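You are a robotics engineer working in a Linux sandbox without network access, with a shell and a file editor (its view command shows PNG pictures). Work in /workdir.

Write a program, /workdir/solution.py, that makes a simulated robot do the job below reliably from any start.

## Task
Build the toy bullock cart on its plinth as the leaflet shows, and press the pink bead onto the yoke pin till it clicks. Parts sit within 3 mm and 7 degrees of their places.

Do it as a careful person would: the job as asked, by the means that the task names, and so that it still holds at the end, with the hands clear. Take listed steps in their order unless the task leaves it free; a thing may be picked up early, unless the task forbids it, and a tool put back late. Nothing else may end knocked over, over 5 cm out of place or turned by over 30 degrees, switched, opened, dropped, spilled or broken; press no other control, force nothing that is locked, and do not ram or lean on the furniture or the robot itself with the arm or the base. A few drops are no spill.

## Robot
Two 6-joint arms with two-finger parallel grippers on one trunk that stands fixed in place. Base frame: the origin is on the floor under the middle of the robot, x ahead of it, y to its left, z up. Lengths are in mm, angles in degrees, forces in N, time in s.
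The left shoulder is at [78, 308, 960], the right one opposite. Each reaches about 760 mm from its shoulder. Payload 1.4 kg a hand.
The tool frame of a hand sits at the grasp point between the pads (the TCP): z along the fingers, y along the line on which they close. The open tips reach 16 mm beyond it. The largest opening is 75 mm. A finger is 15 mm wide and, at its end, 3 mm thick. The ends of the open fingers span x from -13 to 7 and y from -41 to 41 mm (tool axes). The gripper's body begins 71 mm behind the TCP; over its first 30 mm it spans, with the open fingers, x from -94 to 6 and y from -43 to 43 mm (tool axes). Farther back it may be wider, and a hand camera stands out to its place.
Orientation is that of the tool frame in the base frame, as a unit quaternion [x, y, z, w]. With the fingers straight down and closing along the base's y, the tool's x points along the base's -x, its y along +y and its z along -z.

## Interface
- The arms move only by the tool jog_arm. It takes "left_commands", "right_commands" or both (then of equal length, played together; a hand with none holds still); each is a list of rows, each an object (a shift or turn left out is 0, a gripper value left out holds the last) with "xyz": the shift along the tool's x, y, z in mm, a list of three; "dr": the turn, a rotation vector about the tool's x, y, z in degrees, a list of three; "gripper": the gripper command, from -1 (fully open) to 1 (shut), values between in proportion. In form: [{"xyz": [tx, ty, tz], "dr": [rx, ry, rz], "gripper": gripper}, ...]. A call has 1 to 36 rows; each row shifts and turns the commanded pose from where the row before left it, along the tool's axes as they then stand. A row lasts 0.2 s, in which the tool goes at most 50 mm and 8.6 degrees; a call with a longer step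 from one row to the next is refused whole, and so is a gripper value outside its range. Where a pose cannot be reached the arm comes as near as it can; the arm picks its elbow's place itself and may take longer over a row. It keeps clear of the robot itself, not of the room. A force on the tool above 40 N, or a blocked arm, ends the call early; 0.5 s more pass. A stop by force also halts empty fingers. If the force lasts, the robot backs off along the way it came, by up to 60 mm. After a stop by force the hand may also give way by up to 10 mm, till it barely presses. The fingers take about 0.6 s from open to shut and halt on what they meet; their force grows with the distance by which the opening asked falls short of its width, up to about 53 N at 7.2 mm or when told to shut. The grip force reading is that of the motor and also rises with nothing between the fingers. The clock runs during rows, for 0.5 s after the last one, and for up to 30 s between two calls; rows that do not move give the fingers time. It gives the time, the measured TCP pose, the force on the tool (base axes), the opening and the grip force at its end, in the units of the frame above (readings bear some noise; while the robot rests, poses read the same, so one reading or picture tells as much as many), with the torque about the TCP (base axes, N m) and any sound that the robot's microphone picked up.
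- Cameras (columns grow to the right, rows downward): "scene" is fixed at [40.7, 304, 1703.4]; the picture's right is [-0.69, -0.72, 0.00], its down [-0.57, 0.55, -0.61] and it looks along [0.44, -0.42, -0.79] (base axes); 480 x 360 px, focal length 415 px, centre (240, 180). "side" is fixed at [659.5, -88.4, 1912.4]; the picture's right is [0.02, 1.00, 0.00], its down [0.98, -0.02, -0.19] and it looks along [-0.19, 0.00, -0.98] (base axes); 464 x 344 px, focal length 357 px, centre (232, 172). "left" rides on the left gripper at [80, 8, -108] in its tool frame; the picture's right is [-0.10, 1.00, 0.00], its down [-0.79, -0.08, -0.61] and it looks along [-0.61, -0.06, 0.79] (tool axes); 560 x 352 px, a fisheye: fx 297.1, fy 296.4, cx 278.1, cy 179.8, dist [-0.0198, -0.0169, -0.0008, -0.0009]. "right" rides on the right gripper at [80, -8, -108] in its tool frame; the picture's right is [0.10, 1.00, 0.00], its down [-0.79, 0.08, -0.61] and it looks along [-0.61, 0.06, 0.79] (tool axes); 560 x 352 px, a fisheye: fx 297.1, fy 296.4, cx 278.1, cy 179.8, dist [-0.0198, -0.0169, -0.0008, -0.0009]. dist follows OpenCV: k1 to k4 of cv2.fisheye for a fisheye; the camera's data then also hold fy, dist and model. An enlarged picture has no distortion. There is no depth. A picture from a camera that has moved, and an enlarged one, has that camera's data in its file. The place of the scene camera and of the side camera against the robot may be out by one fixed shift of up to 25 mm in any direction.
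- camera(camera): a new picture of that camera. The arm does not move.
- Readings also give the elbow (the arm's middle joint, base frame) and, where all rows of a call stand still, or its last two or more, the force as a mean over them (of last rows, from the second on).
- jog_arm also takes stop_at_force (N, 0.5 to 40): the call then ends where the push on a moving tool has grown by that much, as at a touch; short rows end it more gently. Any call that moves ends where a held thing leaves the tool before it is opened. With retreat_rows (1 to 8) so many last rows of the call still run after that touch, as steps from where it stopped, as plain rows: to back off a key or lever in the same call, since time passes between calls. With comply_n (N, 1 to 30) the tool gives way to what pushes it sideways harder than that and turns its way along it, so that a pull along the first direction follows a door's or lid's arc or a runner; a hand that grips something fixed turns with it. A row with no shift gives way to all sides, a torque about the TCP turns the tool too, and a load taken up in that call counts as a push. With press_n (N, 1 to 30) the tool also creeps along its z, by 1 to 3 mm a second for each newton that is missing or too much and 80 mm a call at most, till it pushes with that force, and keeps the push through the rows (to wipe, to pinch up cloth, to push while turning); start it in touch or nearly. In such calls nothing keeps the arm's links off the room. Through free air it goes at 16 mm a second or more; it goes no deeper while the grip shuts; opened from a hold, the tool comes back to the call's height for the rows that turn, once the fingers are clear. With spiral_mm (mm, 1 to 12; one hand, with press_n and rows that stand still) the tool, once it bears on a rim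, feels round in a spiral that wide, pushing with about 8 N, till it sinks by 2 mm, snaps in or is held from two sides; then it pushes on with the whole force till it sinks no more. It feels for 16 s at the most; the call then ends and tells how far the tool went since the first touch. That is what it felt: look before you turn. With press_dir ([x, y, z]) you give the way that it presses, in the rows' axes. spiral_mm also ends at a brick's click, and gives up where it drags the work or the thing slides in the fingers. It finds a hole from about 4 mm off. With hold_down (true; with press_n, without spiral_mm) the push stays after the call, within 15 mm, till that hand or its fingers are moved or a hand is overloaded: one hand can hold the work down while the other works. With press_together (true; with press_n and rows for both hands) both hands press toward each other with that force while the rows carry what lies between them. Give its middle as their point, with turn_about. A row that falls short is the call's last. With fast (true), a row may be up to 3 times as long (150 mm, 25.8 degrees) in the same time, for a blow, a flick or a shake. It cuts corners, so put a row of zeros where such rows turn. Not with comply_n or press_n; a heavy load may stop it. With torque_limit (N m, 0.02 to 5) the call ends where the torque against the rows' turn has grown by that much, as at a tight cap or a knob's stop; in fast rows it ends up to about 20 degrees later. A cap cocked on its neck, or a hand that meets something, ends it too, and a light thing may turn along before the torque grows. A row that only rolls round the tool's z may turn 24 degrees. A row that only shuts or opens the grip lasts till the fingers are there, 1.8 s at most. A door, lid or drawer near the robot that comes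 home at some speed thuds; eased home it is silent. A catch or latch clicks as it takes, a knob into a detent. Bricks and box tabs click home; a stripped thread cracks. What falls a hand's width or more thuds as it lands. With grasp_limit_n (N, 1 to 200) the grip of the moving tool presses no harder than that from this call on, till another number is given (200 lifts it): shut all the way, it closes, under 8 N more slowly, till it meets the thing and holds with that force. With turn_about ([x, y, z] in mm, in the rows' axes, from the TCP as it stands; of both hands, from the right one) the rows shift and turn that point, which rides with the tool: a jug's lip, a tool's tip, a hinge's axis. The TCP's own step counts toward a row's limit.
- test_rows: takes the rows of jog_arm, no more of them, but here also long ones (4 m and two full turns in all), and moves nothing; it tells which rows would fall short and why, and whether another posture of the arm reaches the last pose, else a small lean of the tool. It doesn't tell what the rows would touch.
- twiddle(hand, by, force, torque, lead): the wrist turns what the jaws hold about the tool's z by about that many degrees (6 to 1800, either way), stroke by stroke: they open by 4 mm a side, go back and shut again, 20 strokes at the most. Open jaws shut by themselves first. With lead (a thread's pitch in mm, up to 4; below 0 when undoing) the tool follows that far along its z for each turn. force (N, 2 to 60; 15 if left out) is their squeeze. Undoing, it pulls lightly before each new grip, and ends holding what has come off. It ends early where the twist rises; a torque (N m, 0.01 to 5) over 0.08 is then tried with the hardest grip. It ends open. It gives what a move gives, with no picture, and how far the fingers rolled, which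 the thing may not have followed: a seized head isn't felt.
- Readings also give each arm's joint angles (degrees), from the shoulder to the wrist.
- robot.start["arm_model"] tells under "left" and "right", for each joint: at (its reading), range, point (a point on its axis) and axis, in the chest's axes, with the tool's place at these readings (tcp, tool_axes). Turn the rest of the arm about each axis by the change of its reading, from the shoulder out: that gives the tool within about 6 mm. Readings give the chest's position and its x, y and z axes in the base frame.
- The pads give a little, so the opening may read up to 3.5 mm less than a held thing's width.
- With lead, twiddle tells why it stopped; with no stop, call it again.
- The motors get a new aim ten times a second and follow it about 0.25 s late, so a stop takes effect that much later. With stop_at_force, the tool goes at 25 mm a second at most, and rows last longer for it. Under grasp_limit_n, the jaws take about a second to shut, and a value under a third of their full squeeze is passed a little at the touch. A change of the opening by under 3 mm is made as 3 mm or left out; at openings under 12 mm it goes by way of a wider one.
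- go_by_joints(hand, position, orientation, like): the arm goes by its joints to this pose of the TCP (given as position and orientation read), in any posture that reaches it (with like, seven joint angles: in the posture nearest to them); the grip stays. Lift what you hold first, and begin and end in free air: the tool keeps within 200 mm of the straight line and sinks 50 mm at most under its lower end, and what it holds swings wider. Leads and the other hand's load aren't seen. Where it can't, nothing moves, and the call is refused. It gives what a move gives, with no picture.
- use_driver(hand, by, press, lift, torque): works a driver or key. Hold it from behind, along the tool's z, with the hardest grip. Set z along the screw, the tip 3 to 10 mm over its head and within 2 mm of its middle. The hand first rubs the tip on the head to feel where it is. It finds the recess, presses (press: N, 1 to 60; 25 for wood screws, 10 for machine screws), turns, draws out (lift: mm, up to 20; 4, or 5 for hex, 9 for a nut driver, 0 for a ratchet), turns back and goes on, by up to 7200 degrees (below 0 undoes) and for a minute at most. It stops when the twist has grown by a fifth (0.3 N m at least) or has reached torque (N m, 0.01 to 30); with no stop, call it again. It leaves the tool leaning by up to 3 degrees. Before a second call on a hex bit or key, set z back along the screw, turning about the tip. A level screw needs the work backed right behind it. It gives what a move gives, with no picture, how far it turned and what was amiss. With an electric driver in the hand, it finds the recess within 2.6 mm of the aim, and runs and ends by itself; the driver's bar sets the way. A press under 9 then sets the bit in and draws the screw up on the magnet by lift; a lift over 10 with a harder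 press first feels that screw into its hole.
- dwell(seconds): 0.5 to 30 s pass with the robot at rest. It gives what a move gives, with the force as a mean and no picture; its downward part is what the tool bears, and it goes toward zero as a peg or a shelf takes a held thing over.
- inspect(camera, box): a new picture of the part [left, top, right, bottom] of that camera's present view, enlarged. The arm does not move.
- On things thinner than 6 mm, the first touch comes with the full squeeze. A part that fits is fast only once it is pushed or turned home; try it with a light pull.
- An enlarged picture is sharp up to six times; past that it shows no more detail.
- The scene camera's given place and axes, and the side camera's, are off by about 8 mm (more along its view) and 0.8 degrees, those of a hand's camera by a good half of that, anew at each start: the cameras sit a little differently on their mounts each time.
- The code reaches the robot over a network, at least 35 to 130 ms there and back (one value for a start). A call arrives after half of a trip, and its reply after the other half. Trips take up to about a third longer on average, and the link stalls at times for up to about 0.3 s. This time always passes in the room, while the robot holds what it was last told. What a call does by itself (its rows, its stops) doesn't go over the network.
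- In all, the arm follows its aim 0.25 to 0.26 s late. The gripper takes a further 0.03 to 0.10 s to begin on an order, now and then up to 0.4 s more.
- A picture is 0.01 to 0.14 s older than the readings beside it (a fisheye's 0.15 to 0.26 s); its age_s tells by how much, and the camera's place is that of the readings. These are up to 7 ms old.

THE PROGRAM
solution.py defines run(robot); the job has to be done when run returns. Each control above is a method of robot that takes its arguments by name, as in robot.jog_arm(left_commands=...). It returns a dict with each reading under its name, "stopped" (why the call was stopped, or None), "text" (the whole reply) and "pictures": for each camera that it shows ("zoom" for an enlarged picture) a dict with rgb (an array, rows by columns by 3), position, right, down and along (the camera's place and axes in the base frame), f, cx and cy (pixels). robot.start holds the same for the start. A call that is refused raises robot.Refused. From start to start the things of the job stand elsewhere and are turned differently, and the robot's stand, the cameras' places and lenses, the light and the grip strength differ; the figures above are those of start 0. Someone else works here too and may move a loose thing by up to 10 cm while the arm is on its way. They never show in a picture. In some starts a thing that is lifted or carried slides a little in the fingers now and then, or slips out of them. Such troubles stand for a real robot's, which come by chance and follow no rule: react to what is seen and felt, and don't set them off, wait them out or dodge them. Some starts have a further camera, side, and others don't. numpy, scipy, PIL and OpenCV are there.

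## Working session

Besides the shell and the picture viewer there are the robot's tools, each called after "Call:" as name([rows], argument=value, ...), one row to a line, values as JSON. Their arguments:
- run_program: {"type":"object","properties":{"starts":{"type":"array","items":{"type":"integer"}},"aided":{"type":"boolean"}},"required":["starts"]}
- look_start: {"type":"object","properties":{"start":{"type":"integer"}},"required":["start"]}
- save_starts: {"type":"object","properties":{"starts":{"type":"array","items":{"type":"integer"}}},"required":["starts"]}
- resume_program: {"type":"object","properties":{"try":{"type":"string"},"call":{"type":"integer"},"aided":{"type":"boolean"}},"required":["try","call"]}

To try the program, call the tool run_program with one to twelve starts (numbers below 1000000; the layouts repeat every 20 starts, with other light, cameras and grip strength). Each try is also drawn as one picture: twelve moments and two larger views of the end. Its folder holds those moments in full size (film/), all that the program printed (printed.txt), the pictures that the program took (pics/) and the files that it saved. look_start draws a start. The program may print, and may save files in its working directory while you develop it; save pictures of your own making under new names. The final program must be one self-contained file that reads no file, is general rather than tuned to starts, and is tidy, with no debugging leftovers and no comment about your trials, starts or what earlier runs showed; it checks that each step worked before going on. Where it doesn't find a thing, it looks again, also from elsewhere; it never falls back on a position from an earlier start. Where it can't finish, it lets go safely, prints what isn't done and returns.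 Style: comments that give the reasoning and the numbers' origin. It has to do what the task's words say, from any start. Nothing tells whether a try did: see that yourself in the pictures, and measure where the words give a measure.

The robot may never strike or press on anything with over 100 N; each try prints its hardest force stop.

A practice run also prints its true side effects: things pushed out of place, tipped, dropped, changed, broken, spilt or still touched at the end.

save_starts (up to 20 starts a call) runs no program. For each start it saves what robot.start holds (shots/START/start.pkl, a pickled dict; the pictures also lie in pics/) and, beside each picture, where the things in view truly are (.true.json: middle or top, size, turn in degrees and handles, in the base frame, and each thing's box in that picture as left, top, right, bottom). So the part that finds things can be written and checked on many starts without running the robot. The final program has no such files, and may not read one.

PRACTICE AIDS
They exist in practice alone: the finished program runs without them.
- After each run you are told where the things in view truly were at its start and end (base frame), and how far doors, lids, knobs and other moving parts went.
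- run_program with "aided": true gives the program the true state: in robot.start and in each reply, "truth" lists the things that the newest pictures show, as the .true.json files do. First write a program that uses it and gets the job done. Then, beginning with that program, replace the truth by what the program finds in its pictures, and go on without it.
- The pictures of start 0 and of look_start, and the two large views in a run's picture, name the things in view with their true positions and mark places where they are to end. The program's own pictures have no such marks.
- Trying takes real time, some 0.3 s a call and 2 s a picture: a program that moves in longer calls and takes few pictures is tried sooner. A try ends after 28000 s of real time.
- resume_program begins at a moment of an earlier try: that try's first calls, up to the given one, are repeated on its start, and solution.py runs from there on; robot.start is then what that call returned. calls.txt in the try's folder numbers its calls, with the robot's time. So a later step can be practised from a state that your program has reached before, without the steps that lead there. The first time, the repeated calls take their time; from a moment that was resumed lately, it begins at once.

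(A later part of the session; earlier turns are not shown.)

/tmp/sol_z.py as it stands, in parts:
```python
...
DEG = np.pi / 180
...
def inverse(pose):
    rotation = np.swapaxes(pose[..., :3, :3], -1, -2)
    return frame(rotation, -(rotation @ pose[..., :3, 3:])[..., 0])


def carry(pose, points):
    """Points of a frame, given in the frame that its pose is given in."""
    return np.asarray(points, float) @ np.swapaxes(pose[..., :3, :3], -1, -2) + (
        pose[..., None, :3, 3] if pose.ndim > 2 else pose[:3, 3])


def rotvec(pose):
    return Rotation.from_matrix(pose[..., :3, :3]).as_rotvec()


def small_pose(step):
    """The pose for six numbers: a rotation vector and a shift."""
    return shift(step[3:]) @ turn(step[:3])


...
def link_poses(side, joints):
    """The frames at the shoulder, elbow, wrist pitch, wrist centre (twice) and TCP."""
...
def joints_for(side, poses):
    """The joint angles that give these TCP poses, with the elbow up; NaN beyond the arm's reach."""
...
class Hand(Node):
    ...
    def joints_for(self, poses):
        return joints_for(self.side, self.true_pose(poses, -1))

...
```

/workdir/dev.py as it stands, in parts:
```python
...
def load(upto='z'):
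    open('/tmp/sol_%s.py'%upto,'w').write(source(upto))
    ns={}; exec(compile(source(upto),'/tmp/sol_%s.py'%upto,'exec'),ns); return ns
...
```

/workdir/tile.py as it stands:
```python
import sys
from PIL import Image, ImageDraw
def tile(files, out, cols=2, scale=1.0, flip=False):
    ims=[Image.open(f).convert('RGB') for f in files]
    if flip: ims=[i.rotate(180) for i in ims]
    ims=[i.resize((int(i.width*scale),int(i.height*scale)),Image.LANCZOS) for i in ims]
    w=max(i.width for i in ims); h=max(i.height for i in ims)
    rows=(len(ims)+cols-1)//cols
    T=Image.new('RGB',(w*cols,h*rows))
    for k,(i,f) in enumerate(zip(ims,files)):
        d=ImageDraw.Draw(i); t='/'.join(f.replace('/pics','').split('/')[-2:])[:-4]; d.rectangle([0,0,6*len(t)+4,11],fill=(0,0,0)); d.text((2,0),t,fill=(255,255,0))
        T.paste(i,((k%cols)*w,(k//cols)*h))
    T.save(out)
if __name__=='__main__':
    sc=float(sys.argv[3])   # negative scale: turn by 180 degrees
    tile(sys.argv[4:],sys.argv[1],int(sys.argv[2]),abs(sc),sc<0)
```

```bash
cd /workdir && cat fake.py; cat build.py ed.py; cat plan.json; grep -n "TROUBLE\|CHECK\|pick\|fit " runs/023_start1/log.txt | cut -c1-200
```

```text
"""offline stand-in: exact kinematics + constant error, ray-cast pictures, parts stick to the fingers"""
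import sys,time; sys.path.insert(0,'/workdir')
import dev,numpy as np,cv2,pickle
NS=dev.load(); globals().update(NS)
class Fake:
    class Refused(Exception): pass
    def __init__(s,start,render=True):
        s.start=dev.pk('/workdir/shots/%d/start'%start); s.W=W=World(); L=dev.pk('/workdir/layouts')[start]; s.t=0; s.render=render; s.n=0
        lo=L['tb'][1]; W.table.shape=Shape([box('table',(lo[0],lo[0]+900),(lo[1],lo[1]+1185),(-1,0))],50,100)
        for k,t in enumerate([W.table,W.leaflet,W.left_tray,W.right_tray,W.plinth]+W.parts):
            t.local=L[k][1] if k in L else shift(680,-520,740); W.scenery.append(t)
        s.h={n:Hand(W,s,n) for n in('left','right')}; rng=np.random.default_rng(start)
        for h in s.h.values():
            h.errors=np.r_[h.LASTING*rng.normal(size=6)*.7*render,np.zeros(6)]; h.read(h.reading); h.cmd=link_poses(h.side,h.joints)[-1]; h.q=h.joints.copy(); h.w=75
        s.fixed={n:camera_pose(p) for n,p in s.start['pictures'].items()}
    def reply(s):
        r=dict(stopped=None,text='',t=s.t)
        for n,h in s.h.items():
            T=link_poses(h.side,h.q)[-1]; q=(h.q/DEG).round(1)
            r.update({n+'_position':T[:3,3],n+'_orientation':Rotation.from_matrix(T[:3,:3]).as_quat(),n+'_grip_width':h.w,n+'_ft_force':np.zeros(3),n+'_joint angles':[-h.side*q[0],q[1],0,q[2],q[3],90+h.side*q[4],-h.side*q[5]]})
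        for n,h in s.h.items(): h.take_in(r)
        return r
    def jog_arm(s,**k):
        for n,h in s.h.items():
            h.n=TICK*np.random.normal(size=6)*s.render; hist=[]
            for row in k.get(n+'_commands',[]):
                assert np.linalg.norm(row.get('xyz',0))<=50 and np.linalg.norm(row.get('dr',0))<=8.6
                h.cmd=h.cmd@small_pose(np.r_[np.array(row.get('dr',[0,0,0]))*DEG,row.get('xyz',[0,0,0])]); q=joints_for(h.side,h.cmd); s.t+=.2
                if np.all(np.isfinite(q)): hist.append(q)
                if 'gripper' in row and len(hist): h.q=np.clip(h.q,q-BAND+h.n,q+BAND+h.n)
                if 'gripper' in row:
                    s.reply(); w=75*(1-row['gripper'])/2
                    if w>h.w and h.held: h.held.hand_over(None); h.held=None
                    if w<h.w and not h.held:
                        for t in s.W.parts+[s.W.plinth]:
                            x,y,z=carry(inverse(h.pose())@t.pose(),t.shape.points).T; b,f,i,_=finger_spans(z); m=(z<16)&(z>-60)&(x>b)&(x<f)&(abs(y)<h.w/2+1)
                            if m.sum()>5 and (y-i)[m].max()-(y+i)[m].min()>w:
                                hi,lo=(y-i)[m].max(),(y+i)[m].min(); w=hi-lo; t.hand_over(h); t.local=shift(0,-(hi+lo)/2,0)@t.local; h.held=t; break
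                    h.w=w; s.t+=.5
            if hist:
                H=np.array([getattr(h,'c0',hist[0])]+hist+hist[-1:]*2); h.c0=hist[-1]
                for a,b,c in zip(H,H[1:],H[2:]):
                    q=.2*a+.6*b+.2*c; h.q=h.q+np.where((b-a)*(c-b)<-1e-5,.7,1)*(np.clip(h.q,q-BAND+h.n,q+BAND+h.n)-h.q)
        s.t+=.6; return s.reply()
    def inspect(s,camera,box):
        p=s.start['pictures'][camera]; b=np.array(box,float).reshape(2,2)-[p['cx'],p['cy']]; s.t+=.1
        if camera in s.h:
            h=s.h[camera]; given=h.reading@h.camera.mount; true=h.pose()@h.camera.mount; size=np.array([560,560])
            c=np.array([(x,y) for x in b[:,0] for y in b[:,1]]); r=np.linalg.norm(c,axis=1,keepdims=True); c=c/r*np.tan(np.minimum(r/p['f'],1.1))
        else: given=s.fixed[camera]; true=shift(8,-10,5)@given; size=np.array(p['rgb'].shape[1::-1]); c=b/p['f']
        f=(size/np.ptp(c,axis=0)).min(); cc=size/2-f*(c.min(0)+c.max(0))/2; im=np.zeros((size[1],size[0],3),np.uint8)
        if s.render:
            px=np.argwhere(np.ones(size[::-1]//2))[:,::-1]*2+1.; rays=unit(np.c_[(px-cc)/f,np.ones(len(px))])@true[:3,:3].T; D=np.full(len(px),1e5); C=np.full((len(px),3),120.)
            for t in s.W.scenery:
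                v=t.middle()-true[:3,3]; d=np.linalg.norm(v); m=np.flatnonzero(rays@v>(np.sqrt(d*d-t.shape.reach**2) if d>t.shape.reach else -1e9))
                if len(m):
                    dist,_,pa,no=Stage([(t.shape,t.pose())],true[:3,3]).cast(rays[m]); k=dist<D[m]; D[m[k]]=dist[k]; C[m[k]]=PAINT_TABLE[pa[k],:3]*(.75+.35*abs(no[k]@unit([.3,.2,1])))[:,None]
            im=cv2.resize(cv2.GaussianBlur(np.clip(C,0,255).reshape(*size[::-1]//2,3),(0,0),.5),tuple(size),interpolation=cv2.INTER_CUBIC).clip(0,255).astype(np.uint8)
        return dict(pictures=dict(zoom=dict(rgb=im,f=f,cx=cc[0],cy=cc[1],position=given[:3,3],right=given[:3,0],down=given[:3,1],along=given[:3,2])))
if __name__=='__main__':
    import os,shutil; d='/workdir/runs/fake_start%s'%sys.argv[2]; shutil.rmtree(d,ignore_errors=True); os.makedirs(d); os.chdir(d)
    src=dev.source()+open('/workdir/'+sys.argv[1]).read(); open('solution.py','w').write(src); ns={}; exec(compile(src,'solution.py','exec'),ns); ns['run'](Fake(int(sys.argv[2])))
import sys,dev
tail=open(sys.argv[1]).read() if len(sys.argv)>1 else ''
open('/workdir/solution.py','w').write(dev.source()+tail)
def edit(p,*pairs):
    p=p if '/' in p or p.endswith('.py') else [f for f in __import__('glob').glob('/workdir/src/%s*.py'%p)][0]
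    s=open(p).read()
    for pair in pairs:
        if len(pair)==3:
            a,z,b=pair; assert s.count(a)==1,(p,a,s.count(a)); i=s.index(a); j=s.index(z,i+1) if z else len(s); s=s[:i]+b+s[j:]
        else:
            a,b=pair; assert s.count(a)==1,(p,a,s.count(a)); s=s.replace(a,b)
    open(p,'w').write(s)
{"limit":1500,"1":{"patience":2,"skip":1,"only":[["bed",1],["yellow stake",2],["red stake",4],["rail",2],["yoke",1],["bead",1]]},"3":{"patience":2,"skip":1,"only":[["bed",1],["wheel",2],["linchpin",2],["driver",1],["churn",1],["bullock",2]]}}
1:[0 0/0] CHECKPOINT 0 0
35:[23 51/84] pick plinth right cost 0.7 direct w 15.7 at [554. -42. 804.] z [ 0.44  0.23 -0.87] grasp [-19.   0.  64.] q [27. 57. 62. 30.  1. -2.]
47:[35 70/110] TROUBLE the plinth slipped out of the right hand
48:[35 70/110] CHECKPOINT 35 0
52:[37 72/115] pick plinth right cost 0.7 direct w 15.8 at [528. -51. 804.] z [ 0.49 -0.08 -0.87] grasp [-19.  -1.  64.] q [ 31.  54.  68.  34. -20.  35.]
65:[52 95/146] CHECKPOINT 52 0
66:[52 95/147] pick bed left cost 4.2 direct w 9.7 at [538. 358. 776.] z [ 0.5   0.03 -0.87] grasp [ -0. -50.  -1.] q [ 7. 43. 95. 13. -2.  4.]
78:[62 112/175] fit bed at [417.  25. 806.] z [ 0.51  0.01 -0.86] q [-47.  32. 105.  22.  24. -49.]
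135:[107 169/303] CHECKPOINT 107 1
136:[107 169/317] pick yellow stake right cost 0.3 direct w 11.2 at [ 431. -230.  793.] z [ 0.02  0.11 -0.99] grasp [-0. -0. 37.] q [  1.  35. 105.  38.   6. 100.]
143:[114 195/342] fit yellow stake at [402.  15. 815.] z [ 0.09 -0.06 -0.99] q [ 49.  45.  73.  60.  -6. -95.]
155:[125 217/380] CHECKPOINT 125 2
156:[125 217/386] pick yellow stake right cost 0.3 direct w 11.2 at [ 489. -324.  793.] z [ 0.22 -0.19 -0.96] grasp [-1.  1. 37.] q [-3. 41. 92. 32. -9. 34.]
167:[135 239/409] fit yellow stake at [447.  22. 816.] z [ 0.26  0.2  -0.94] q [38. 49. 63. 49.  0. -1.]
183:[149 260/444] TROUBLE the right arm does not reach
184:[150 262/446] CHECKPOINT 150 2
185:[150 262/449] TROUBLE there is no place for the yellow stake as it is held
186:[150 262/449] TROUBLE giving up on yellow stake
```

```bash
cd /workdir && cat > /tmp/sc.py <<'E'
import sys,pickle,numpy as np
sys.path.insert(0,'/workdir')
import dev
globals().update(dev.load('f'))
np.set_printoptions(suppress=True,linewidth=200,precision=1,legacy='1.25')
run=sys.argv[1]; a,b=int(sys.argv[2]),int(sys.argv[3]); f=open('/workdir/runs/%s/replies.pkl'%run,'rb')
def J(r,h):
    s=1 if h=='left' else -1
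    heading, shoulder, _, elbow, pitch, yaw, roll = np.array(r[h + '_joint angles']) * DEG
    return np.array([-s * heading, shoulder, elbow, pitch, s * (yaw - 90 * DEG), -s * roll])
cmd={}
def chain(s,q):
    P=link_poses(s,q); return [P[0][:3,3],P[1][:3,3],P[2][:3,3],P[3][:3,3],carry(P[5],[-44,0,-90]),P[5][:3,3]]
def segd(a,b,c,d):
    t=np.linspace(0,1,30)[:,None]; return np.linalg.norm((a+t*(b-a))[:,None]-(c+t*(d-c)),axis=-1).min()
for n in range(0,b+1):
    try: name,k,r=pickle.load(f)
    except EOFError: break
    if name=='start':
        for h,s in(('left',1),('right',-1)): cmd[h]=link_poses(s,J(r,h))[-1]
    if name!='jog_arm': continue
    h='left' if 'left_commands' in k else 'right'; s=1 if h=='left' else -1
    for row in k[h+'_commands']: cmd[h]=cmd[h]@small_pose(np.r_[np.array(row.get('dr',[0,0,0]))*DEG,row.get('xyz',[0,0,0])])
    q=J(r,h); qc=joints_for(s,cmd[h])
    A,B=chain(1,J(r,'left')),chain(-1,J(r,'right'))
    D=np.array([[segd(A[i],A[i+1],B[j],B[j+1]) for j in range(5)] for i in range(5)])
    if n>=a and (len(sys.argv)<5 or abs(q-qc).max()>2.5*DEG): print(n,h,len(k[h+'_commands']),'q',q/DEG,'cmd-q',(qc-q)/DEG,'arms %.0f'%D.min(),np.unravel_index(D.argmin(),D.shape),'F',r[h+'_ft_force'],r['stopped'])
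E
python /tmp/sc.py 023_start1 60 152; echo; python /tmp/sc.py 023_start3 0 404 x
```

```text
60 left 3 q [ 6.2 42.7 96.9  8.7 -2.5  4.2] cmd-q [ 0.6  0.3 -1.1  0.6 -0.4  0.3] arms 400 (1, 3) F [-2.7, -1.2, 0.4] None
61 left 3 q [ 6.3 42.7 96.9  8.7 -2.4  4.2] cmd-q [ 0.6  0.3 -1.1  0.9 -0.   0.4] arms 400 (1, 3) F [-1.0, -1.2, 1.2] None
62 left 6 q [ 6.3 39.8 95.  15.6 -2.4  4.2] cmd-q [ 0.6 -1.9 -2.3  1.1  0.1  0.4] arms 404 (2, 3) F [0.0, -1.1, -2.7] None
63 right 21 q [-75.7  -5.5  96.6  79.2   0.9  -0.5] cmd-q [34.3  nan  nan  nan -0.  -7. ] arms 619 (0, 0) F [1.3, -3.5, 2.0] None
64 left 16 q [-47.   29.1 103.7  28.3  22.7 -47.8] cmd-q [ 0.8  0.8 -1.8  0.1  1.4 -0.1] arms 420 (2, 0) F [-1.9, 1.8, 0.0] None
66 left 7 q [-47.6  27.2 111.   17.7  24.4 -48.6] cmd-q [ 0.6 -1.  -0.5 -3.3  1.1 -0.9] arms 420 (2, 0) F [1.2, -2.6, 1.7] None
67 right 18 q [  9.7  23.6  86.3  63.5  41.  -35.4] cmd-q [ -0.2  34.1 -44.3  48.4  -4.7 -55.6] arms 179 (3, 4) F [-6.1, -0.1, -1.3] None
70 left 5 q [-47.4  27.  111.2  17.1  23.9 -50.2] cmd-q [ 1.1 -1.8 -1.5 -4.8 -0.9 -0.8] arms 180 (3, 4) F [-0.8, -1.4, -1.6] None
73 left 7 q [-47.2  26.3 112.7  15.1  23.5 -50.3] cmd-q [ 1.4 -1.5 -0.5 -5.1 -1.3 -1.1] arms 182 (3, 4) F [1.6, -3.3, -0.7] None
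76 left 6 q [-46.7  25.6 114.1  13.3  22.2 -50.4] cmd-q [ 1.3 -1.5 -1.  -5.6 -1.1 -1.2] arms 185 (3, 4) F [-1.1, -1.3, -0.7] None
79 left 6 q [-46.   24.7 115.9  10.8  20.7 -50.4] cmd-q [ 1.1 -1.2 -1.3 -5.8 -0.9 -1.4] arms 189 (3, 4) F [-2.0, -0.7, 0.9] None
82 left 6 q [-45.3  24.3 116.1   4.1  18.6 -51.8] cmd-q [ 1.1 -1.4 -1.2 -1.6 -0.5 -0.2] arms 174 (4, 4) F [1.6, -2.4, -2.3] None
85 left 5 q [-45.5  24.9 114.5   7.2  18.6 -51.7] cmd-q [ 0.7  1.1 -1.8  0.6  1.1  1.3] arms 174 (4, 4) F [-2.5, 3.7, -0.9] None
88 left 4 q [-45.4  26.2 114.5   6.   18.7 -51.5] cmd-q [ 0.8 -0.4 -1.1 -0.6 -0.  -0. ] arms 175 (4, 4) F [-2.3, 2.0, -1.1] None
89 left 4 q [-45.3  26.2 114.5   6.   18.7 -51. ] cmd-q [ 0.8 -0.2 -1.1 -0.4  0.2 -0.1] arms 175 (4, 4) F [-1.2, 0.4, -1.2] None
90 left 4 q [-45.3  26.2 114.5   6.   18.  -51.2] cmd-q [ 0.8 -0.2 -1.1 -0.2  0.9  0.6] arms 175 (4, 4) F [0.2, 0.4, -0.4] None
91 left 4 q [-45.4  26.2 114.5   6.1  18.4 -51.2] cmd-q [ 0.9 -0.2 -1.1 -0.   0.   0.4] arms 175 (4, 4) F [-0.9, 1.4, -1.4] None
92 left 4 q [-45.4  26.2 114.5   6.1  18.6 -51.1] cmd-q [ 0.8 -0.2 -1.1  0.1  0.2  0.4] arms 175 (4, 4) F [0.0, 0.5, -0.5] None
93 left 4 q [-45.4  26.2 114.5   6.6  18.5 -51.1] cmd-q [ 0.8 -0.2 -1.1 -0.2  0.5  0.5] arms 176 (4, 4) F [0.8, -0.1, -1.2] None
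96 left 3 q [-45.3  26.2 114.5   7.2  18.5 -51. ] cmd-q [ 0.7 -0.2 -1.1 -0.9  0.4  0.4] arms 178 (4, 4) F [-0.4, 0.6, -0.7] None
97 left 8 q [-45.5  27.8 114.6   6.1  18.5 -51.1] cmd-q [ 0.9  1.5 -0.5 -2.3  0.5  0.6] arms 179 (3, 4) F [-1.6, 0.3, 5.3] None
99 left 4 q [-45.5  27.8 115.3   4.7  18.6 -50.8] cmd-q [ 0.8  1.5  0.2 -3.4  0.3  1.3] arms 180 (3, 4) F [-3.8, 1.4, 8.3] None
101 left 4 q [-45.3  27.8 115.4   4.5  18.3 -50.8] cmd-q [ 1.4  1.5 -0.2 -2.6 -1.4  1.6] arms 180 (3, 4) F [-3.8, 0.0, 7.4] None
103 left 4 q [-45.3  27.8 115.4   4.5  18.3 -50.7] cmd-q [ 1.6  1.5 -0.3 -2.5 -1.8  1.4] arms 180 (3, 4) F [-4.7, -0.2, 6.9] None
105 left 3 q [-45.3  27.7 115.3   4.6  18.5 -50.8] cmd-q [ 0.8 -0.1 -1.1 -0.5  0.2  0.6] arms 180 (3, 4) F [-0.8, 1.6, 0.2] None
106 left 8 q [-47.6  18.9 117.4  11.2  20.2 -53.1] cmd-q [ 0.6 -1.1 -0.   1.3  0.7  0.1] arms 178 (4, 4) F [4.0, -3.2, -1.1] None
108 right 21 q [  1.   29.5 102.4  46.1   6.5  99.5] cmd-q [  2.   30.6 -40.7  18.5   1.  -39.5] arms 249 (4, 4) F [-0.7, -0.1, 2.1] None
110 right 7 q [  0.1  34.  107.4  37.2   7.2  99.4] cmd-q [  2.4  29.4 -41.8  21.6   1.6 -39.9] arms 258 (4, 4) F [-0.6, -0.4, 1.9] None
112 right 4 q [  0.1  33.9 107.4  37.2   7.9 100. ] cmd-q [  2.5  29.  -43.   22.8   2.  -40.7] arms 256 (4, 4) F [0.8, -0.6, -0.6] None
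113 right 3 q [  0.1  33.9 107.4  37.2   7.9 100.1] cmd-q [  2.5  28.9 -42.9  22.7   2.  -40.3] arms 256 (4, 4) F [1.2, -0.7, 0.1] None
114 right 6 q [  0.   29.4 105.2  43.7   7.9 100.1] cmd-q [  2.4  29.6 -44.2  22.6   2.8 -40.4] arms 251 (4, 4) F [0.4, -0.4, -3.0] None
115 left 23 q [76.6 -5.6 96.9 80.2 -1.4  1.2] cmd-q [-0.6 -0.7 -1.5  0.7 -0.8 -0.4] arms 611 (0, 0) F [-0.1, -0.9, -3.6] None
116 right 34 q [ 48.9  43.   68.4  65.7  -5.8 -94.9] cmd-q [ -0.4 -31.1  53.2 -24.3   6.7 -42.3] arms 396 (0, 1) F [-3.8, -3.6, -1.0] None
118 right 4 q [ 49.1  45.6  66.4  65.1  -6.1 -94.6] cmd-q [  1.  -31.5  55.5 -27.5   6.9 -40.4] arms 395 (0, 1) F [-4.3, -5.6, -0.5] None
120 right 4 q [ 49.1  46.   66.4  65.2  -5.9 -94.1] cmd-q [  0.4 -32.   55.  -26.    7.  -41. ] arms 395 (0, 1) F [-2.3, -3.1, -1.3] None
121 right 9 q [ 49.2  48.   66.7  64.4  -5.8 -94.1] cmd-q [  1.1 -29.2  56.6 -29.7   5.4 -40.8] arms 395 (0, 1) F [-0.8, -0.6, 3.1] None
123 right 3 q [ 49.1  47.9  66.6  64.4  -5.8 -94.1] cmd-q [  0.9 -31.5  55.7 -27.1   6.2 -41. ] arms 396 (0, 1) F [-0.3, -1.1, -0.7] None
124 right 7 q [ 49.5  46.9  58.7  74.   -5.8 -93.2] cmd-q [  0.3 -38.   57.7 -24.5   7.2 -41.6] arms 391 (0, 1) F [0.3, 0.1, -2.9] None
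126 right 26 q [-2.  35.2 91.8 39.  -8.7 34.9] cmd-q [  6.6  32.2 -47.3  15.9  12.  -33. ] arms 616 (0, 0) F [-1.8, -0.1, 2.1] None
128 right 8 q [-3.3 41.  90.8 34.  -9.6 34.4] cmd-q [  7.9  38.5 -61.3  22.6  11.8 -32.4] arms 618 (0, 0) F [-5.3, 1.3, 1.3] None
130 right 4 q [ -3.1  41.4  90.8  33.6 -10.8  34.5] cmd-q [  7.7  33.8 -54.2  19.8  12.  -32.2] arms 618 (0, 0) F [4.1, -0.8, 0.1] None
131 right 4 q [ -3.2  41.4  91.3  33.2 -11.4  34.4] cmd-q [  8.   33.6 -53.6  19.   12.1 -32. ] arms 618 (0, 0) F [-3.0, 0.1, -0.7] None
133 right 4 q [ -3.2  41.4  90.9  33.3 -11.3  34.2] cmd-q [  7.9  33.6 -52.8  18.6  12.2 -31.9] arms 618 (0, 0) F [2.3, -0.3, -0.4] None
134 right 3 q [ -3.2  41.4  90.9  33.3 -11.3  34.1] cmd-q [  8.   33.8 -53.5  19.   12.4 -32. ] arms 618 (0, 0) F [-1.2, 0.1, 0.0] None
135 right 6 q [ -3.2  38.3  87.9  39.8 -11.3  34.1] cmd-q [  7.8  35.8 -59.   21.   13.1 -32. ] arms 617 (0, 0) F [1.1, 0.5, -2.2] None
136 right 15 q [38.8 47.8 58.2 55.  -0.  -0.8] cmd-q [  2.4 -20.8  41.6 -15.1  15.3 -37.4] arms 468 (0, 1) F [-3.2, -1.9, 0.1] None
138 right 4 q [38.1 50.9 55.1 55.5  1.  -1.5] cmd-q [  3.5 -20.9  42.8 -15.5  15.  -36.8] arms 473 (0, 1) F [-7.0, -5.3, -1.2] None
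139 left 18 q [ -5.4  27.7  78.2  69.3 -38.8  40.8] cmd-q [ 0.3  1.8 -3.5  0.6 -0.8  0.9] arms 164 (4, 4) F [-5.7, -0.6, -1.1] None
142 right 4 q [38.3 51.2 54.9 54.8  0.9 -0.8] cmd-q [  3.5 -22.3  43.9 -15.7  14.8 -36.1] arms 160 (4, 4) F [0.3, -0.5, -0.2] None
143 right 4 q [38.4 51.2 54.9 55.1  0.9 -1.7] cmd-q [  3.6 -22.8  44.2 -16.5  15.3 -36. ] arms 160 (4, 4) F [1.5, 1.0, 0.9] None
144 right 3 q [38.4 51.2 54.9 55.2  0.9 -2.6] cmd-q [  3.7 -22.9  44.3 -16.5  15.1 -36.1] arms 160 (4, 4) F [-0.6, -0.4, 0.1] None
145 right 3 q [38.3 51.2 55.  54.6  0.9 -2.6] cmd-q [  3.8 -22.9  44.2 -15.9  15.1 -36. ] arms 160 (4, 4) F [-0.4, -1.2, -0.7] None
146 right 3 q [38.3 51.2 55.  55.   0.9 -2.2] cmd-q [  3.7 -22.8  44.1 -16.5  15.3 -36.4] arms 161 (4, 4) F [-4.1, -3.4, -2.1] None
147 right 9 q [38.3 52.2 56.  53.7  1.1 -2.1] cmd-q [  4.4 -19.6  44.9 -18.8  13.1 -35.8] arms 159 (4, 3) F [-1.0, -0.6, 4.0] None
149 right 4 q [38.1 52.2 52.7 57.2  1.1 -2.2] cmd-q [  4.  -21.9  44.1 -16.3  13.8 -36.4] arms 161 (4, 4) F [-6.5, -4.8, -1.8] None
150 right 4 q [38.2 52.2 47.9 61.8  1.2 -2.2] cmd-q [  3.8 -23.6  47.1 -17.2  13.7 -36.1] arms 162 (4, 4) F [-5.9, -6.3, -0.5] None
151 right 3 q [38.2 53.2 40.6 67.6  1.2 -2.2] cmd-q [  3.7 -26.1  51.6 -18.7  13.9 -36.3] arms 162 (4, 4) F [-5.5, -4.1, -1.0] None

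36 right 6 q [19.  59.3 51.7 54.4 -0.9  8.2] cmd-q [-0.  -2.5 -2.1  0.5 -0.1 -0. ] arms 574 (0, 0) F [-3.1, -0.3, -7.4] None
276 left 20 q [-17.2  44.3  75.7  50.8 -48.9  -1.2] cmd-q [ 0.3  1.9 -2.6  0.5 -1.1 -0.2] arms 164 (4, 3) F [-5.0, 1.1, -0.2] None
374 left 4 q [-43.7  46.4  74.7  52.7   4.5  49.1] cmd-q [-1.2  0.8 -0.7 -6.2 -2.1 -0.5] arms 437 (1, 0) F [-0.6, 5.6, 3.8] None
375 left 4 q [-44.8  46.4  74.7  52.6   7.2  50. ] cmd-q [-1.2  1.3 -0.8 -7.3 -2.7 -0.6] arms 429 (1, 0) F [-0.7, 5.7, 4.7] None
376 left 4 q [-46.   46.6  74.7  52.5  10.4  51. ] cmd-q [-1.1  1.7 -0.9 -8.4 -3.1 -0.7] arms 420 (1, 0) F [-3.2, 8.3, 6.1] None
377 left 4 q [-47.3  47.   74.5  52.3  14.1  52.2] cmd-q [-1.   2.2 -0.9 -9.3 -3.6 -0.8] arms 411 (1, 0) F [-3.0, 6.8, 7.7] None
378 left 4 q [-48.8  47.9  73.9  52.8  18.3  53.7] cmd-q [ -0.9   2.4  -0.8 -10.6  -3.9  -1.1] arms 399 (1, 0) F [-2.9, 6.2, 9.0] None
379 left 4 q [-50.5  49.3  72.9  53.6  23.2  55.4] cmd-q [ -0.5   2.6  -0.8 -11.6  -4.5  -1.2] arms 386 (1, 0) F [-4.8, 7.7, 9.4] None
381 left 4 q [-52.4  51.3  71.3  55.1  28.7  56.9] cmd-q [ -0.5   2.4  -0.7 -14.9  -4.9  -0.8] arms 371 (1, 0) F [-3.9, 5.9, 9.7] None
382 left 4 q [-53.5  53.8  68.4  53.4  33.8  57.3] cmd-q [ -0.8   2.5  -0.3 -12.5  -4.3   0.4] arms 362 (1, 0) F [-5.1, 4.7, 12.4] None
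383 left 4 q [-54.7  57.2  63.9  54.2  39.7  57.6] cmd-q [ -0.9   2.5   0.1 -10.   -4.8   0.7] arms 351 (1, 0) F [-3.6, 3.0, 10.6] None
384 left 5 q [-56.4  59.3  62.2  54.7  46.1  57.9] cmd-q [-0.5  2.8 -0.2 -9.9 -5.1  0.9] arms 337 (1, 0) F [-5.6, 3.3, 12.2] None
385 left 5 q [-56.6  59.7  62.1  54.5  47.   51.7] cmd-q [-0.3  3.  -0.5 -9.  -5.6 -1.3] arms 336 (1, 0) F [-4.8, 8.4, 9.2] None
386 left 4 q [-56.7  59.8  62.2  54.4  47.6  50.3] cmd-q [-0.4  3.6 -0.1 -8.8 -6.3 -1.3] arms 335 (1, 0) F [-3.6, 6.7, 11.3] None
396 right 7 q [ 37.7  56.6  53.6  62.3   2.6 -43.1] cmd-q [ 0.1  3.   1.7 -0.2  0.7  0.7] arms 485 (0, 1) F [0.4, -0.9, 9.5] None
400 right 4 q [ 37.3  56.4  54.1  61.9   2.7 -40.1] cmd-q [0.2 2.5 2.2 0.3 0.7 0.2] arms 487 (0, 1) F [3.0, 1.6, 10.3] None
401 right 4 q [ 37.1  55.9  55.   61.3   3.3 -40.1] cmd-q [0.2 3.3 1.8 0.8 0.8 0.2] arms 489 (0, 1) F [-0.2, -0.9, 10.1] None
402 right 4 q [ 36.9  55.6  55.6  60.8   4.1 -40.1] cmd-q [0.2 3.6 2.1 0.7 0.7 0.2] arms 490 (0, 1) F [3.3, 0.5, 11.6] None
403 right 4 q [ 36.5  55.6  55.7  60.7   4.9 -40.1] cmd-q [0.4 3.6 2.8 0.3 0.5 0.2] arms 492 (0, 1) F [1.5, 0.1, 13.5] None
404 right 3 q [ 35.8  55.5  55.5  57.8   3.5 -42.5] cmd-q [0.7 2.9 1.9 3.2 1.8 2.6] arms 497 (0, 1) F [1.0, -2.8, 6.6] None
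```

```bash
cd /workdir && python tile.py v/a.png 3 0.62 runs/023_start3/o/{0087,0104,0105,0114,0115,0126,0129,0295,0305}.jpg
```

```text
(no output)
```

View /workdir/v/a.png

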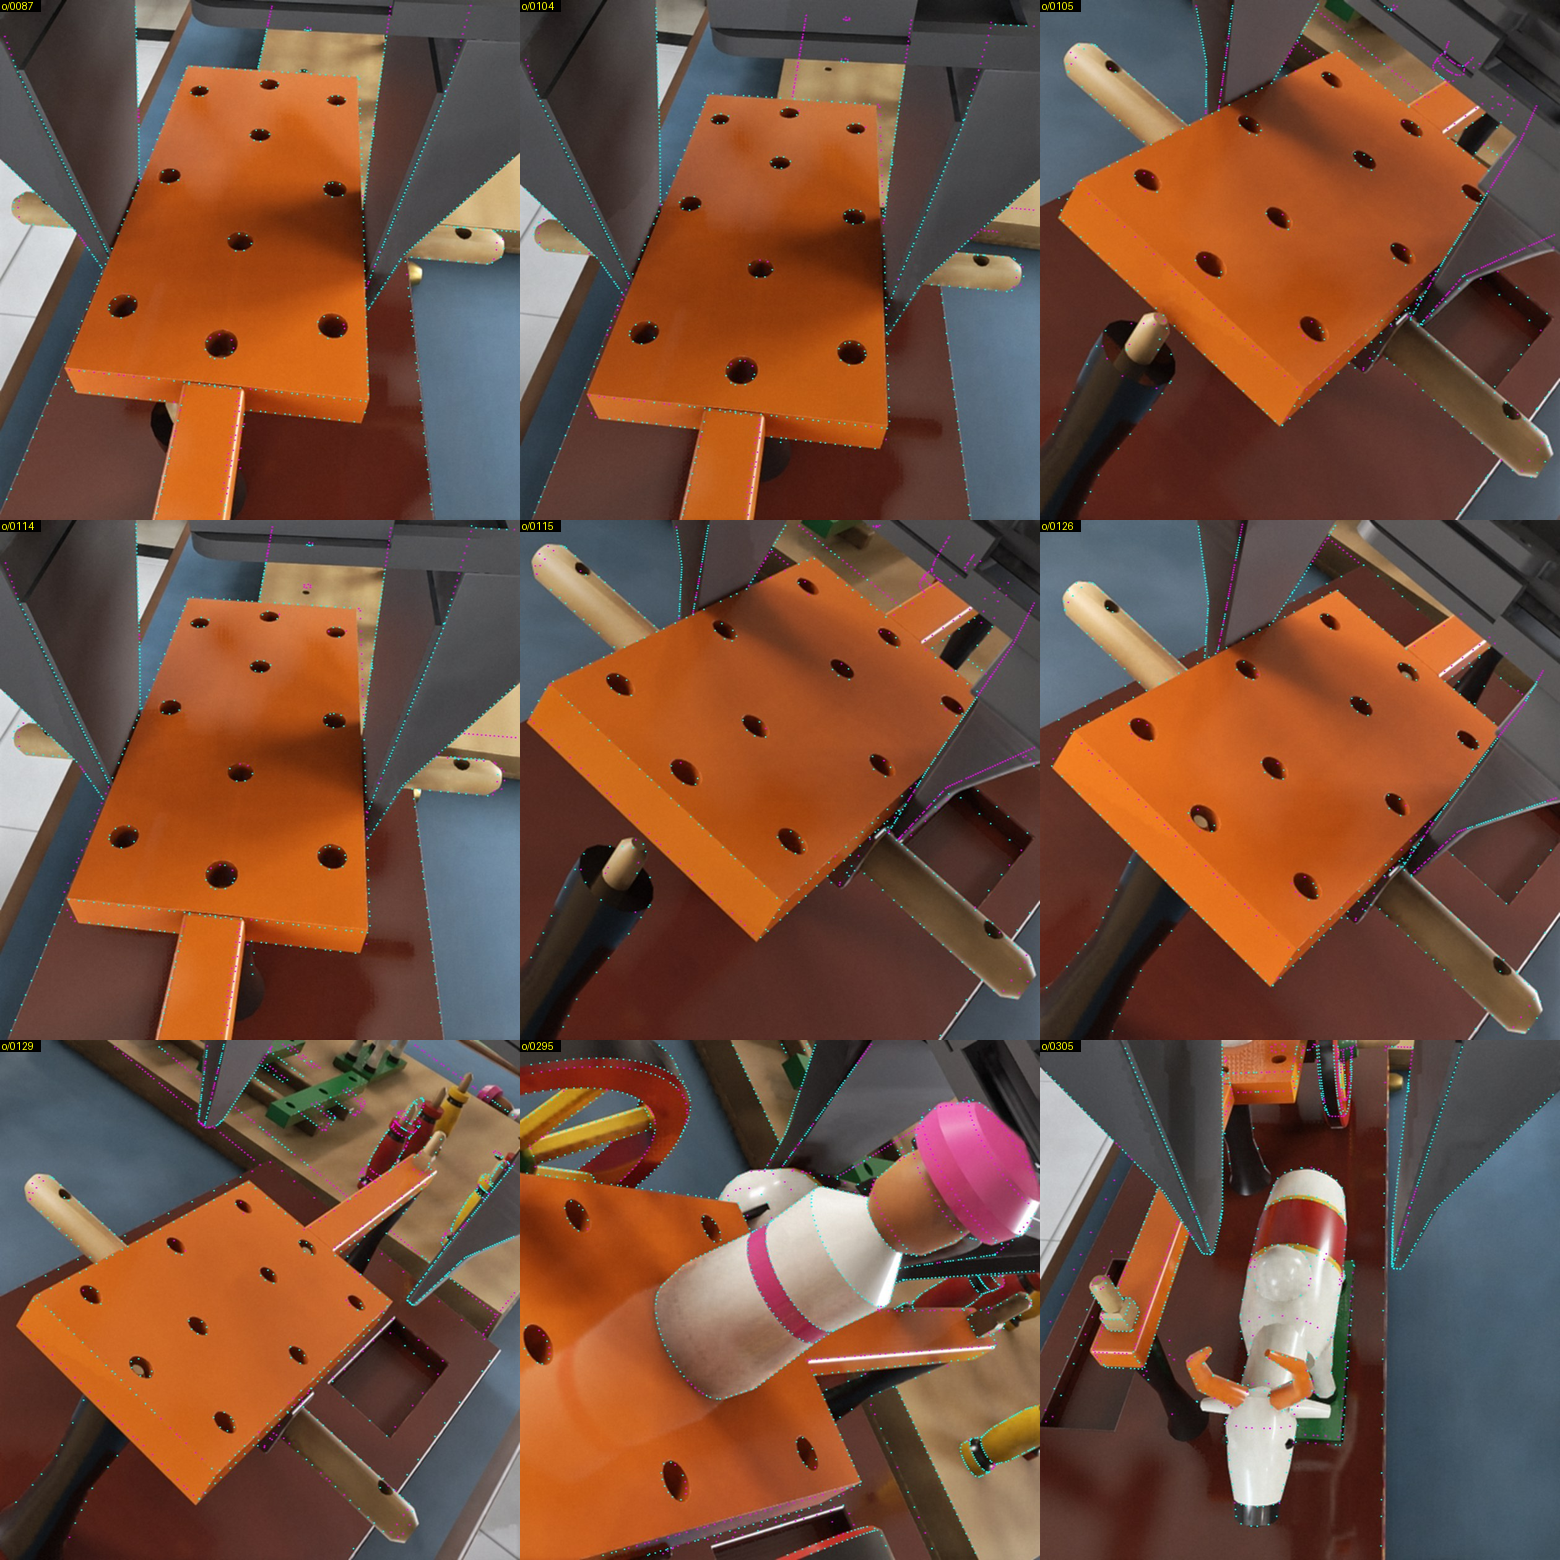

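```bash
cd /workdir && sed -n 143,186p runs/023_start1/log.txt | cut -c1-220; cat > /tmp/kp.py <<'E'
import sys,pickle,numpy as np
sys.path.insert(0,'/workdir')
import dev
globals().update(dev.load('f'))
np.set_printoptions(suppress=True,linewidth=200,precision=2,legacy='1.25')
def J(r,h):
    s=1 if h=='left' else -1
    heading, shoulder, _, elbow, pitch, yaw, roll = np.array(r[h + '_joint angles']) * DEG
    return np.array([-s * heading, shoulder, elbow, pitch, s * (yaw - 90 * DEG), -s * roll])
for run,hs in (('023_start3',('left','right')),('023_start1',('left',))):
  f=open('/workdir/runs/%s/replies.pkl'%run,'rb'); cmd={}; D={h:[] for h in hs}
  while True:
    try: name,k,r=pickle.load(f)
    except EOFError: break
    if name=='start':
        for h,s in(('left',1),('right',-1)): cmd[h]=link_poses(s,J(r,h))[-1]
    if name!='jog_arm': continue
    h='left' if 'left_commands' in k else 'right'; s=1 if h=='left' else -1
    for row in k[h+'_commands']: cmd[h]=cmd[h]@small_pose(np.r_[np.array(row.get('dr',[0,0,0]))*DEG,row.get('xyz',[0,0,0])])
    q=J(r,h); qc=joints_for(s,cmd[h])
    P=link_poses(s,q+1e-5*np.eye(7,6))[-1]
    Jv=(P[:6,:3,3]-P[6,:3,3])/1e-5/1000; Jw=rotvec(P[:6]@inverse(P[6]))/1e-5
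    tau=Jv@r[h+'_ft_force']+Jw@r[h+'_moment']
    if h in D: D[h].append(np.r_[(qc-q)/DEG,tau])
  for h in D:
    d=np.array(D[h]); d=d[np.isfinite(d).all(1)]
    for j in range(6):
        p=np.polyfit(d[:,j],d[:,6+j],1); print(run,h,j,'kp %.1f'%(p[0]/DEG),'zero at %.2f'%(-p[1]/p[0]),'res %.2f Nm'%np.std(d[:,6+j]-np.polyval(p,d[:,j])),'lag q', np.quantile(d[:,j],[.02,.25,.5,.75,.98]),'corr %.2f'%np.corrcoef(d[:,j],d[:,6+j])[0,1])
E
python /tmp/kp.py
```

```text
[114 195/342] fit yellow stake at [402.  15. 815.] z [ 0.09 -0.06 -0.99] q [ 49.  45.  73.  60.  -6. -95.]
[117 208/364]     look right j0 stake 0.73 bed 0.77
[117 208/364]    miss [[2.64, -2.73, 31.89]] was [[-0.8, -0.3, 30.3]] [0.4 0.8 0.1] sd [0.69 0.64 1.24]
[119 210/368]     look right j0 stake 0.74 bed 0.82
[119 210/368]    miss [[-1.78, 3.95, 21.08]] was [[-3.3, 3.2, 21.1]] [ 0.6  0.5 -0. ] sd [0.5  0.48 1.13]
[119 210/368]       trim [[-3.6, -2.3, -12.1]] [0.   0.84 0.   0.   0.34 0.99] False
[120 211/370]       trim [[-1.9, -1.6, -8.6]] [0. 0. 0. 0. 0. 0.] True
[121 214/374]    stabbed [[-0.83, -0.62, 0.43]] [-0.8 -0.6  3.1]
[122 214/376]     look right j0 stake 0.74 bed 0.82
[122 214/376]    miss [[0.38, 0.11, 1.0]] was [[-0.8, -0.6, 0.4]] [-1.4 -0.3 -0.7] sd [0.49 0.4  1.24]
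[125 217/380]     look right j0 stake 0.74 bed 0.85
[125 217/380]    miss [[0.17, 0.17, 0.53]] was [[0.0, 0.0, 0.0]] [-0.3 -0.6  0. ] sd [0.41 0.35 1.05]
[125 217/380] CHECKPOINT 125 2
[125 217/386] pick yellow stake right cost 0.3 direct w 11.2 at [ 489. -324.  793.] z [ 0.22 -0.19 -0.96] grasp [-1.  1. 37.] q [-3. 41. 92. 32. -9. 34.]
[127 229/396]     look right j0 stake 0.82
[129 231/399]     look right j0 stake 0.73
[129 231/399]       trim [[-0.1, -5.3, -4.2]] [ 0.    0.61  0.   -0.45 -1.81  0.  ] False
[130 233/401]       trim [[-0.6, -3.2, -1.4]] [ 0.    0.    0.42 -0.53 -1.09  0.  ] False
[131 234/402]       trim [[1.1, -0.5, 0.5]] [0. 0. 0. 0. 0. 0.] True
[132 234/403]     look right j0 stake 0.69
[132 234/403]       trim [[1.6, -0.3, 1.4]] [ 0.   -0.04 -0.25  0.    0.   -0.26] False
[133 236/404]       trim [[-0.4, -0.2, -0.3]] [0. 0. 0. 0. 0. 0.] True
[133 236/404]   grasp error [ 0.3 -0.4  0.2] [-0.6  0.8  0.1]
[134 237/406]   width 10.6
[135 239/409] fit yellow stake at [447.  22. 816.] z [ 0.26  0.2  -0.94] q [38. 49. 63. 49.  0. -1.]
[137 243/415]     look right j0 stake 0.78 bed 0.83
[137 243/415]    miss [[0.66, -8.24, 30.3]] was [[1.0, -4.6, 31.6]] [ 0.8 -0.5 -0.3] sd [0.71 0.85 0.92]
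[140 249/426]     look right j0 stake 0.78 bed 0.82
[140 249/426]    miss [[0.76, 0.03, 20.35]] was [[0.1, 0.1, 19.8]] [ 0.2 -0.3 -0.1] sd [0.53 0.54 0.81]
[141 249/427]     look left j0 stake 0.75 bed 0.74
[141 249/427]    miss [[0.71, 0.54, 20.05]] was [[0.8, 0.0, 20.4]] [ 0.1  0.1 -0. ] sd [0.23 0.38 0.23]
[141 249/427]       trim [[-0.7, 0.7, -11.0]] [ 0.    0.75  0.   -0.58  0.    0.93] False
[142 251/429]       trim [[-2.0, -3.2, -9.4]] [ 0.    0.    0.    0.21  0.   -1.21] False
[143 252/432]       trim [[-0.9, -2.2, -9.2]] [ 0.    0.    0.   -0.08  0.   -1.16] False
[144 253/433]       trim [[-1.1, -1.2, -9.2]] [-0.02  0.    0.   -0.17 -0.01  0.  ] False
[145 255/435]       trim [[-3.7, -2.0, -9.1]] [0.   0.   0.   0.35 0.   0.65] False
[146 256/436]       trim [[-1.9, -1.1, -8.8]] [0. 0. 0. 0. 0. 0.] True
[147 258/439]    stabbed [[-0.94, 0.71, 5.03]] [-1.  -0.6  4. ]
[148 258/441]     look left j1 stake 0.72 bed 0.62
[148 258/441]    miss [[-0.23, 1.15, 7.25]] was [[-0.9, 0.7, 5.0]] [7.3 0.9 0.3] sd [0.53 1.73 1.09]
[149 260/444] TROUBLE the right arm does not reach
[150 262/446] CHECKPOINT 150 2
[150 262/449] TROUBLE there is no place for the yellow stake as it is held
[150 262/449] TROUBLE giving up on yellow stake
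023_start3 left 0 kp -56.2 zero at 0.01 res 0.46 Nm lag q [-1.14 -0.22  0.    0.16  0.45] corr -0.62
023_start3 left 1 kp -41.1 zero at -0.16 res 0.98 Nm lag q [-1.7  -0.48  0.06  1.25  2.87] corr -0.67
023_start3 left 2 kp -71.1 zero at -0.40 res 0.61 Nm lag q [-1.68 -0.82 -0.36  0.01  0.69] corr -0.80
023_start3 left 3 kp -8.3 zero at 0.20 res 0.72 Nm lag q [-12.01  -0.81  -0.19   0.52   1.11] corr -0.60
023_start3 left 4 kp -10.0 zero at 0.07 res 0.16 Nm lag q [-5.26 -0.75 -0.04  0.26  0.91] corr -0.87
023_start3 left 5 kp -8.5 zero at 0.18 res 0.10 Nm lag q [-1.23 -0.43 -0.01  0.36  0.76] corr -0.60
023_start3 right 0 kp -55.0 zero at 0.05 res 0.33 Nm lag q [-0.42 -0.08  0.03  0.12  0.38] corr -0.49
023_start3 right 1 kp -38.6 zero at -0.01 res 1.16 Nm lag q [-1.72 -0.36  0.03  0.91  2.95] corr -0.54
023_start3 right 2 kp -82.9 zero at -0.05 res 0.69 Nm lag q [-1.6  -0.54 -0.14  0.35  2.02] corr -0.86
023_start3 right 3 kp 6.1 zero at -1.18 res 0.83 Nm lag q [-1.76 -0.47 -0.05  0.33  1.06] corr 0.09
023_start3 right 4 kp -3.7 zero at 0.05 res 0.16 Nm lag q [-1.31 -0.41 -0.06  0.26  0.91] corr -0.23
023_start3 right 5 kp -6.9 zero at 0.08 res 0.13 Nm lag q [-0.69 -0.15  0.04  0.28  0.85] corr -0.39
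023_start1 left 0 kp -24.2 zero at 0.15 res 0.37 Nm lag q [-0.2   0.56  0.78  0.9   1.52] corr -0.44
023_start1 left 1 kp -32.2 zero at -0.21 res 0.89 Nm lag q [-1.85 -0.83 -0.22  0.77  1.63] corr -0.55
023_start1 left 2 kp -61.0 zero at -0.96 res 0.54 Nm lag q [-2.74 -1.33 -1.14 -0.82  0.08] corr -0.81
023_start1 left 3 kp 3.4 zero at -3.78 res 0.48 Nm lag q [-5.69 -2.39 -0.17  0.57  1.16] corr 0.25
023_start1 left 4 kp 1.8 zero at 0.72 res 0.10 Nm lag q [-1.57 -0.61  0.03  0.43  1.24] corr 0.24
023_start1 left 5 kp -3.8 zero at 0.17 res 0.09 Nm lag q [-1.23 -0.14  0.36  0.53  1.48] corr -0.49
```

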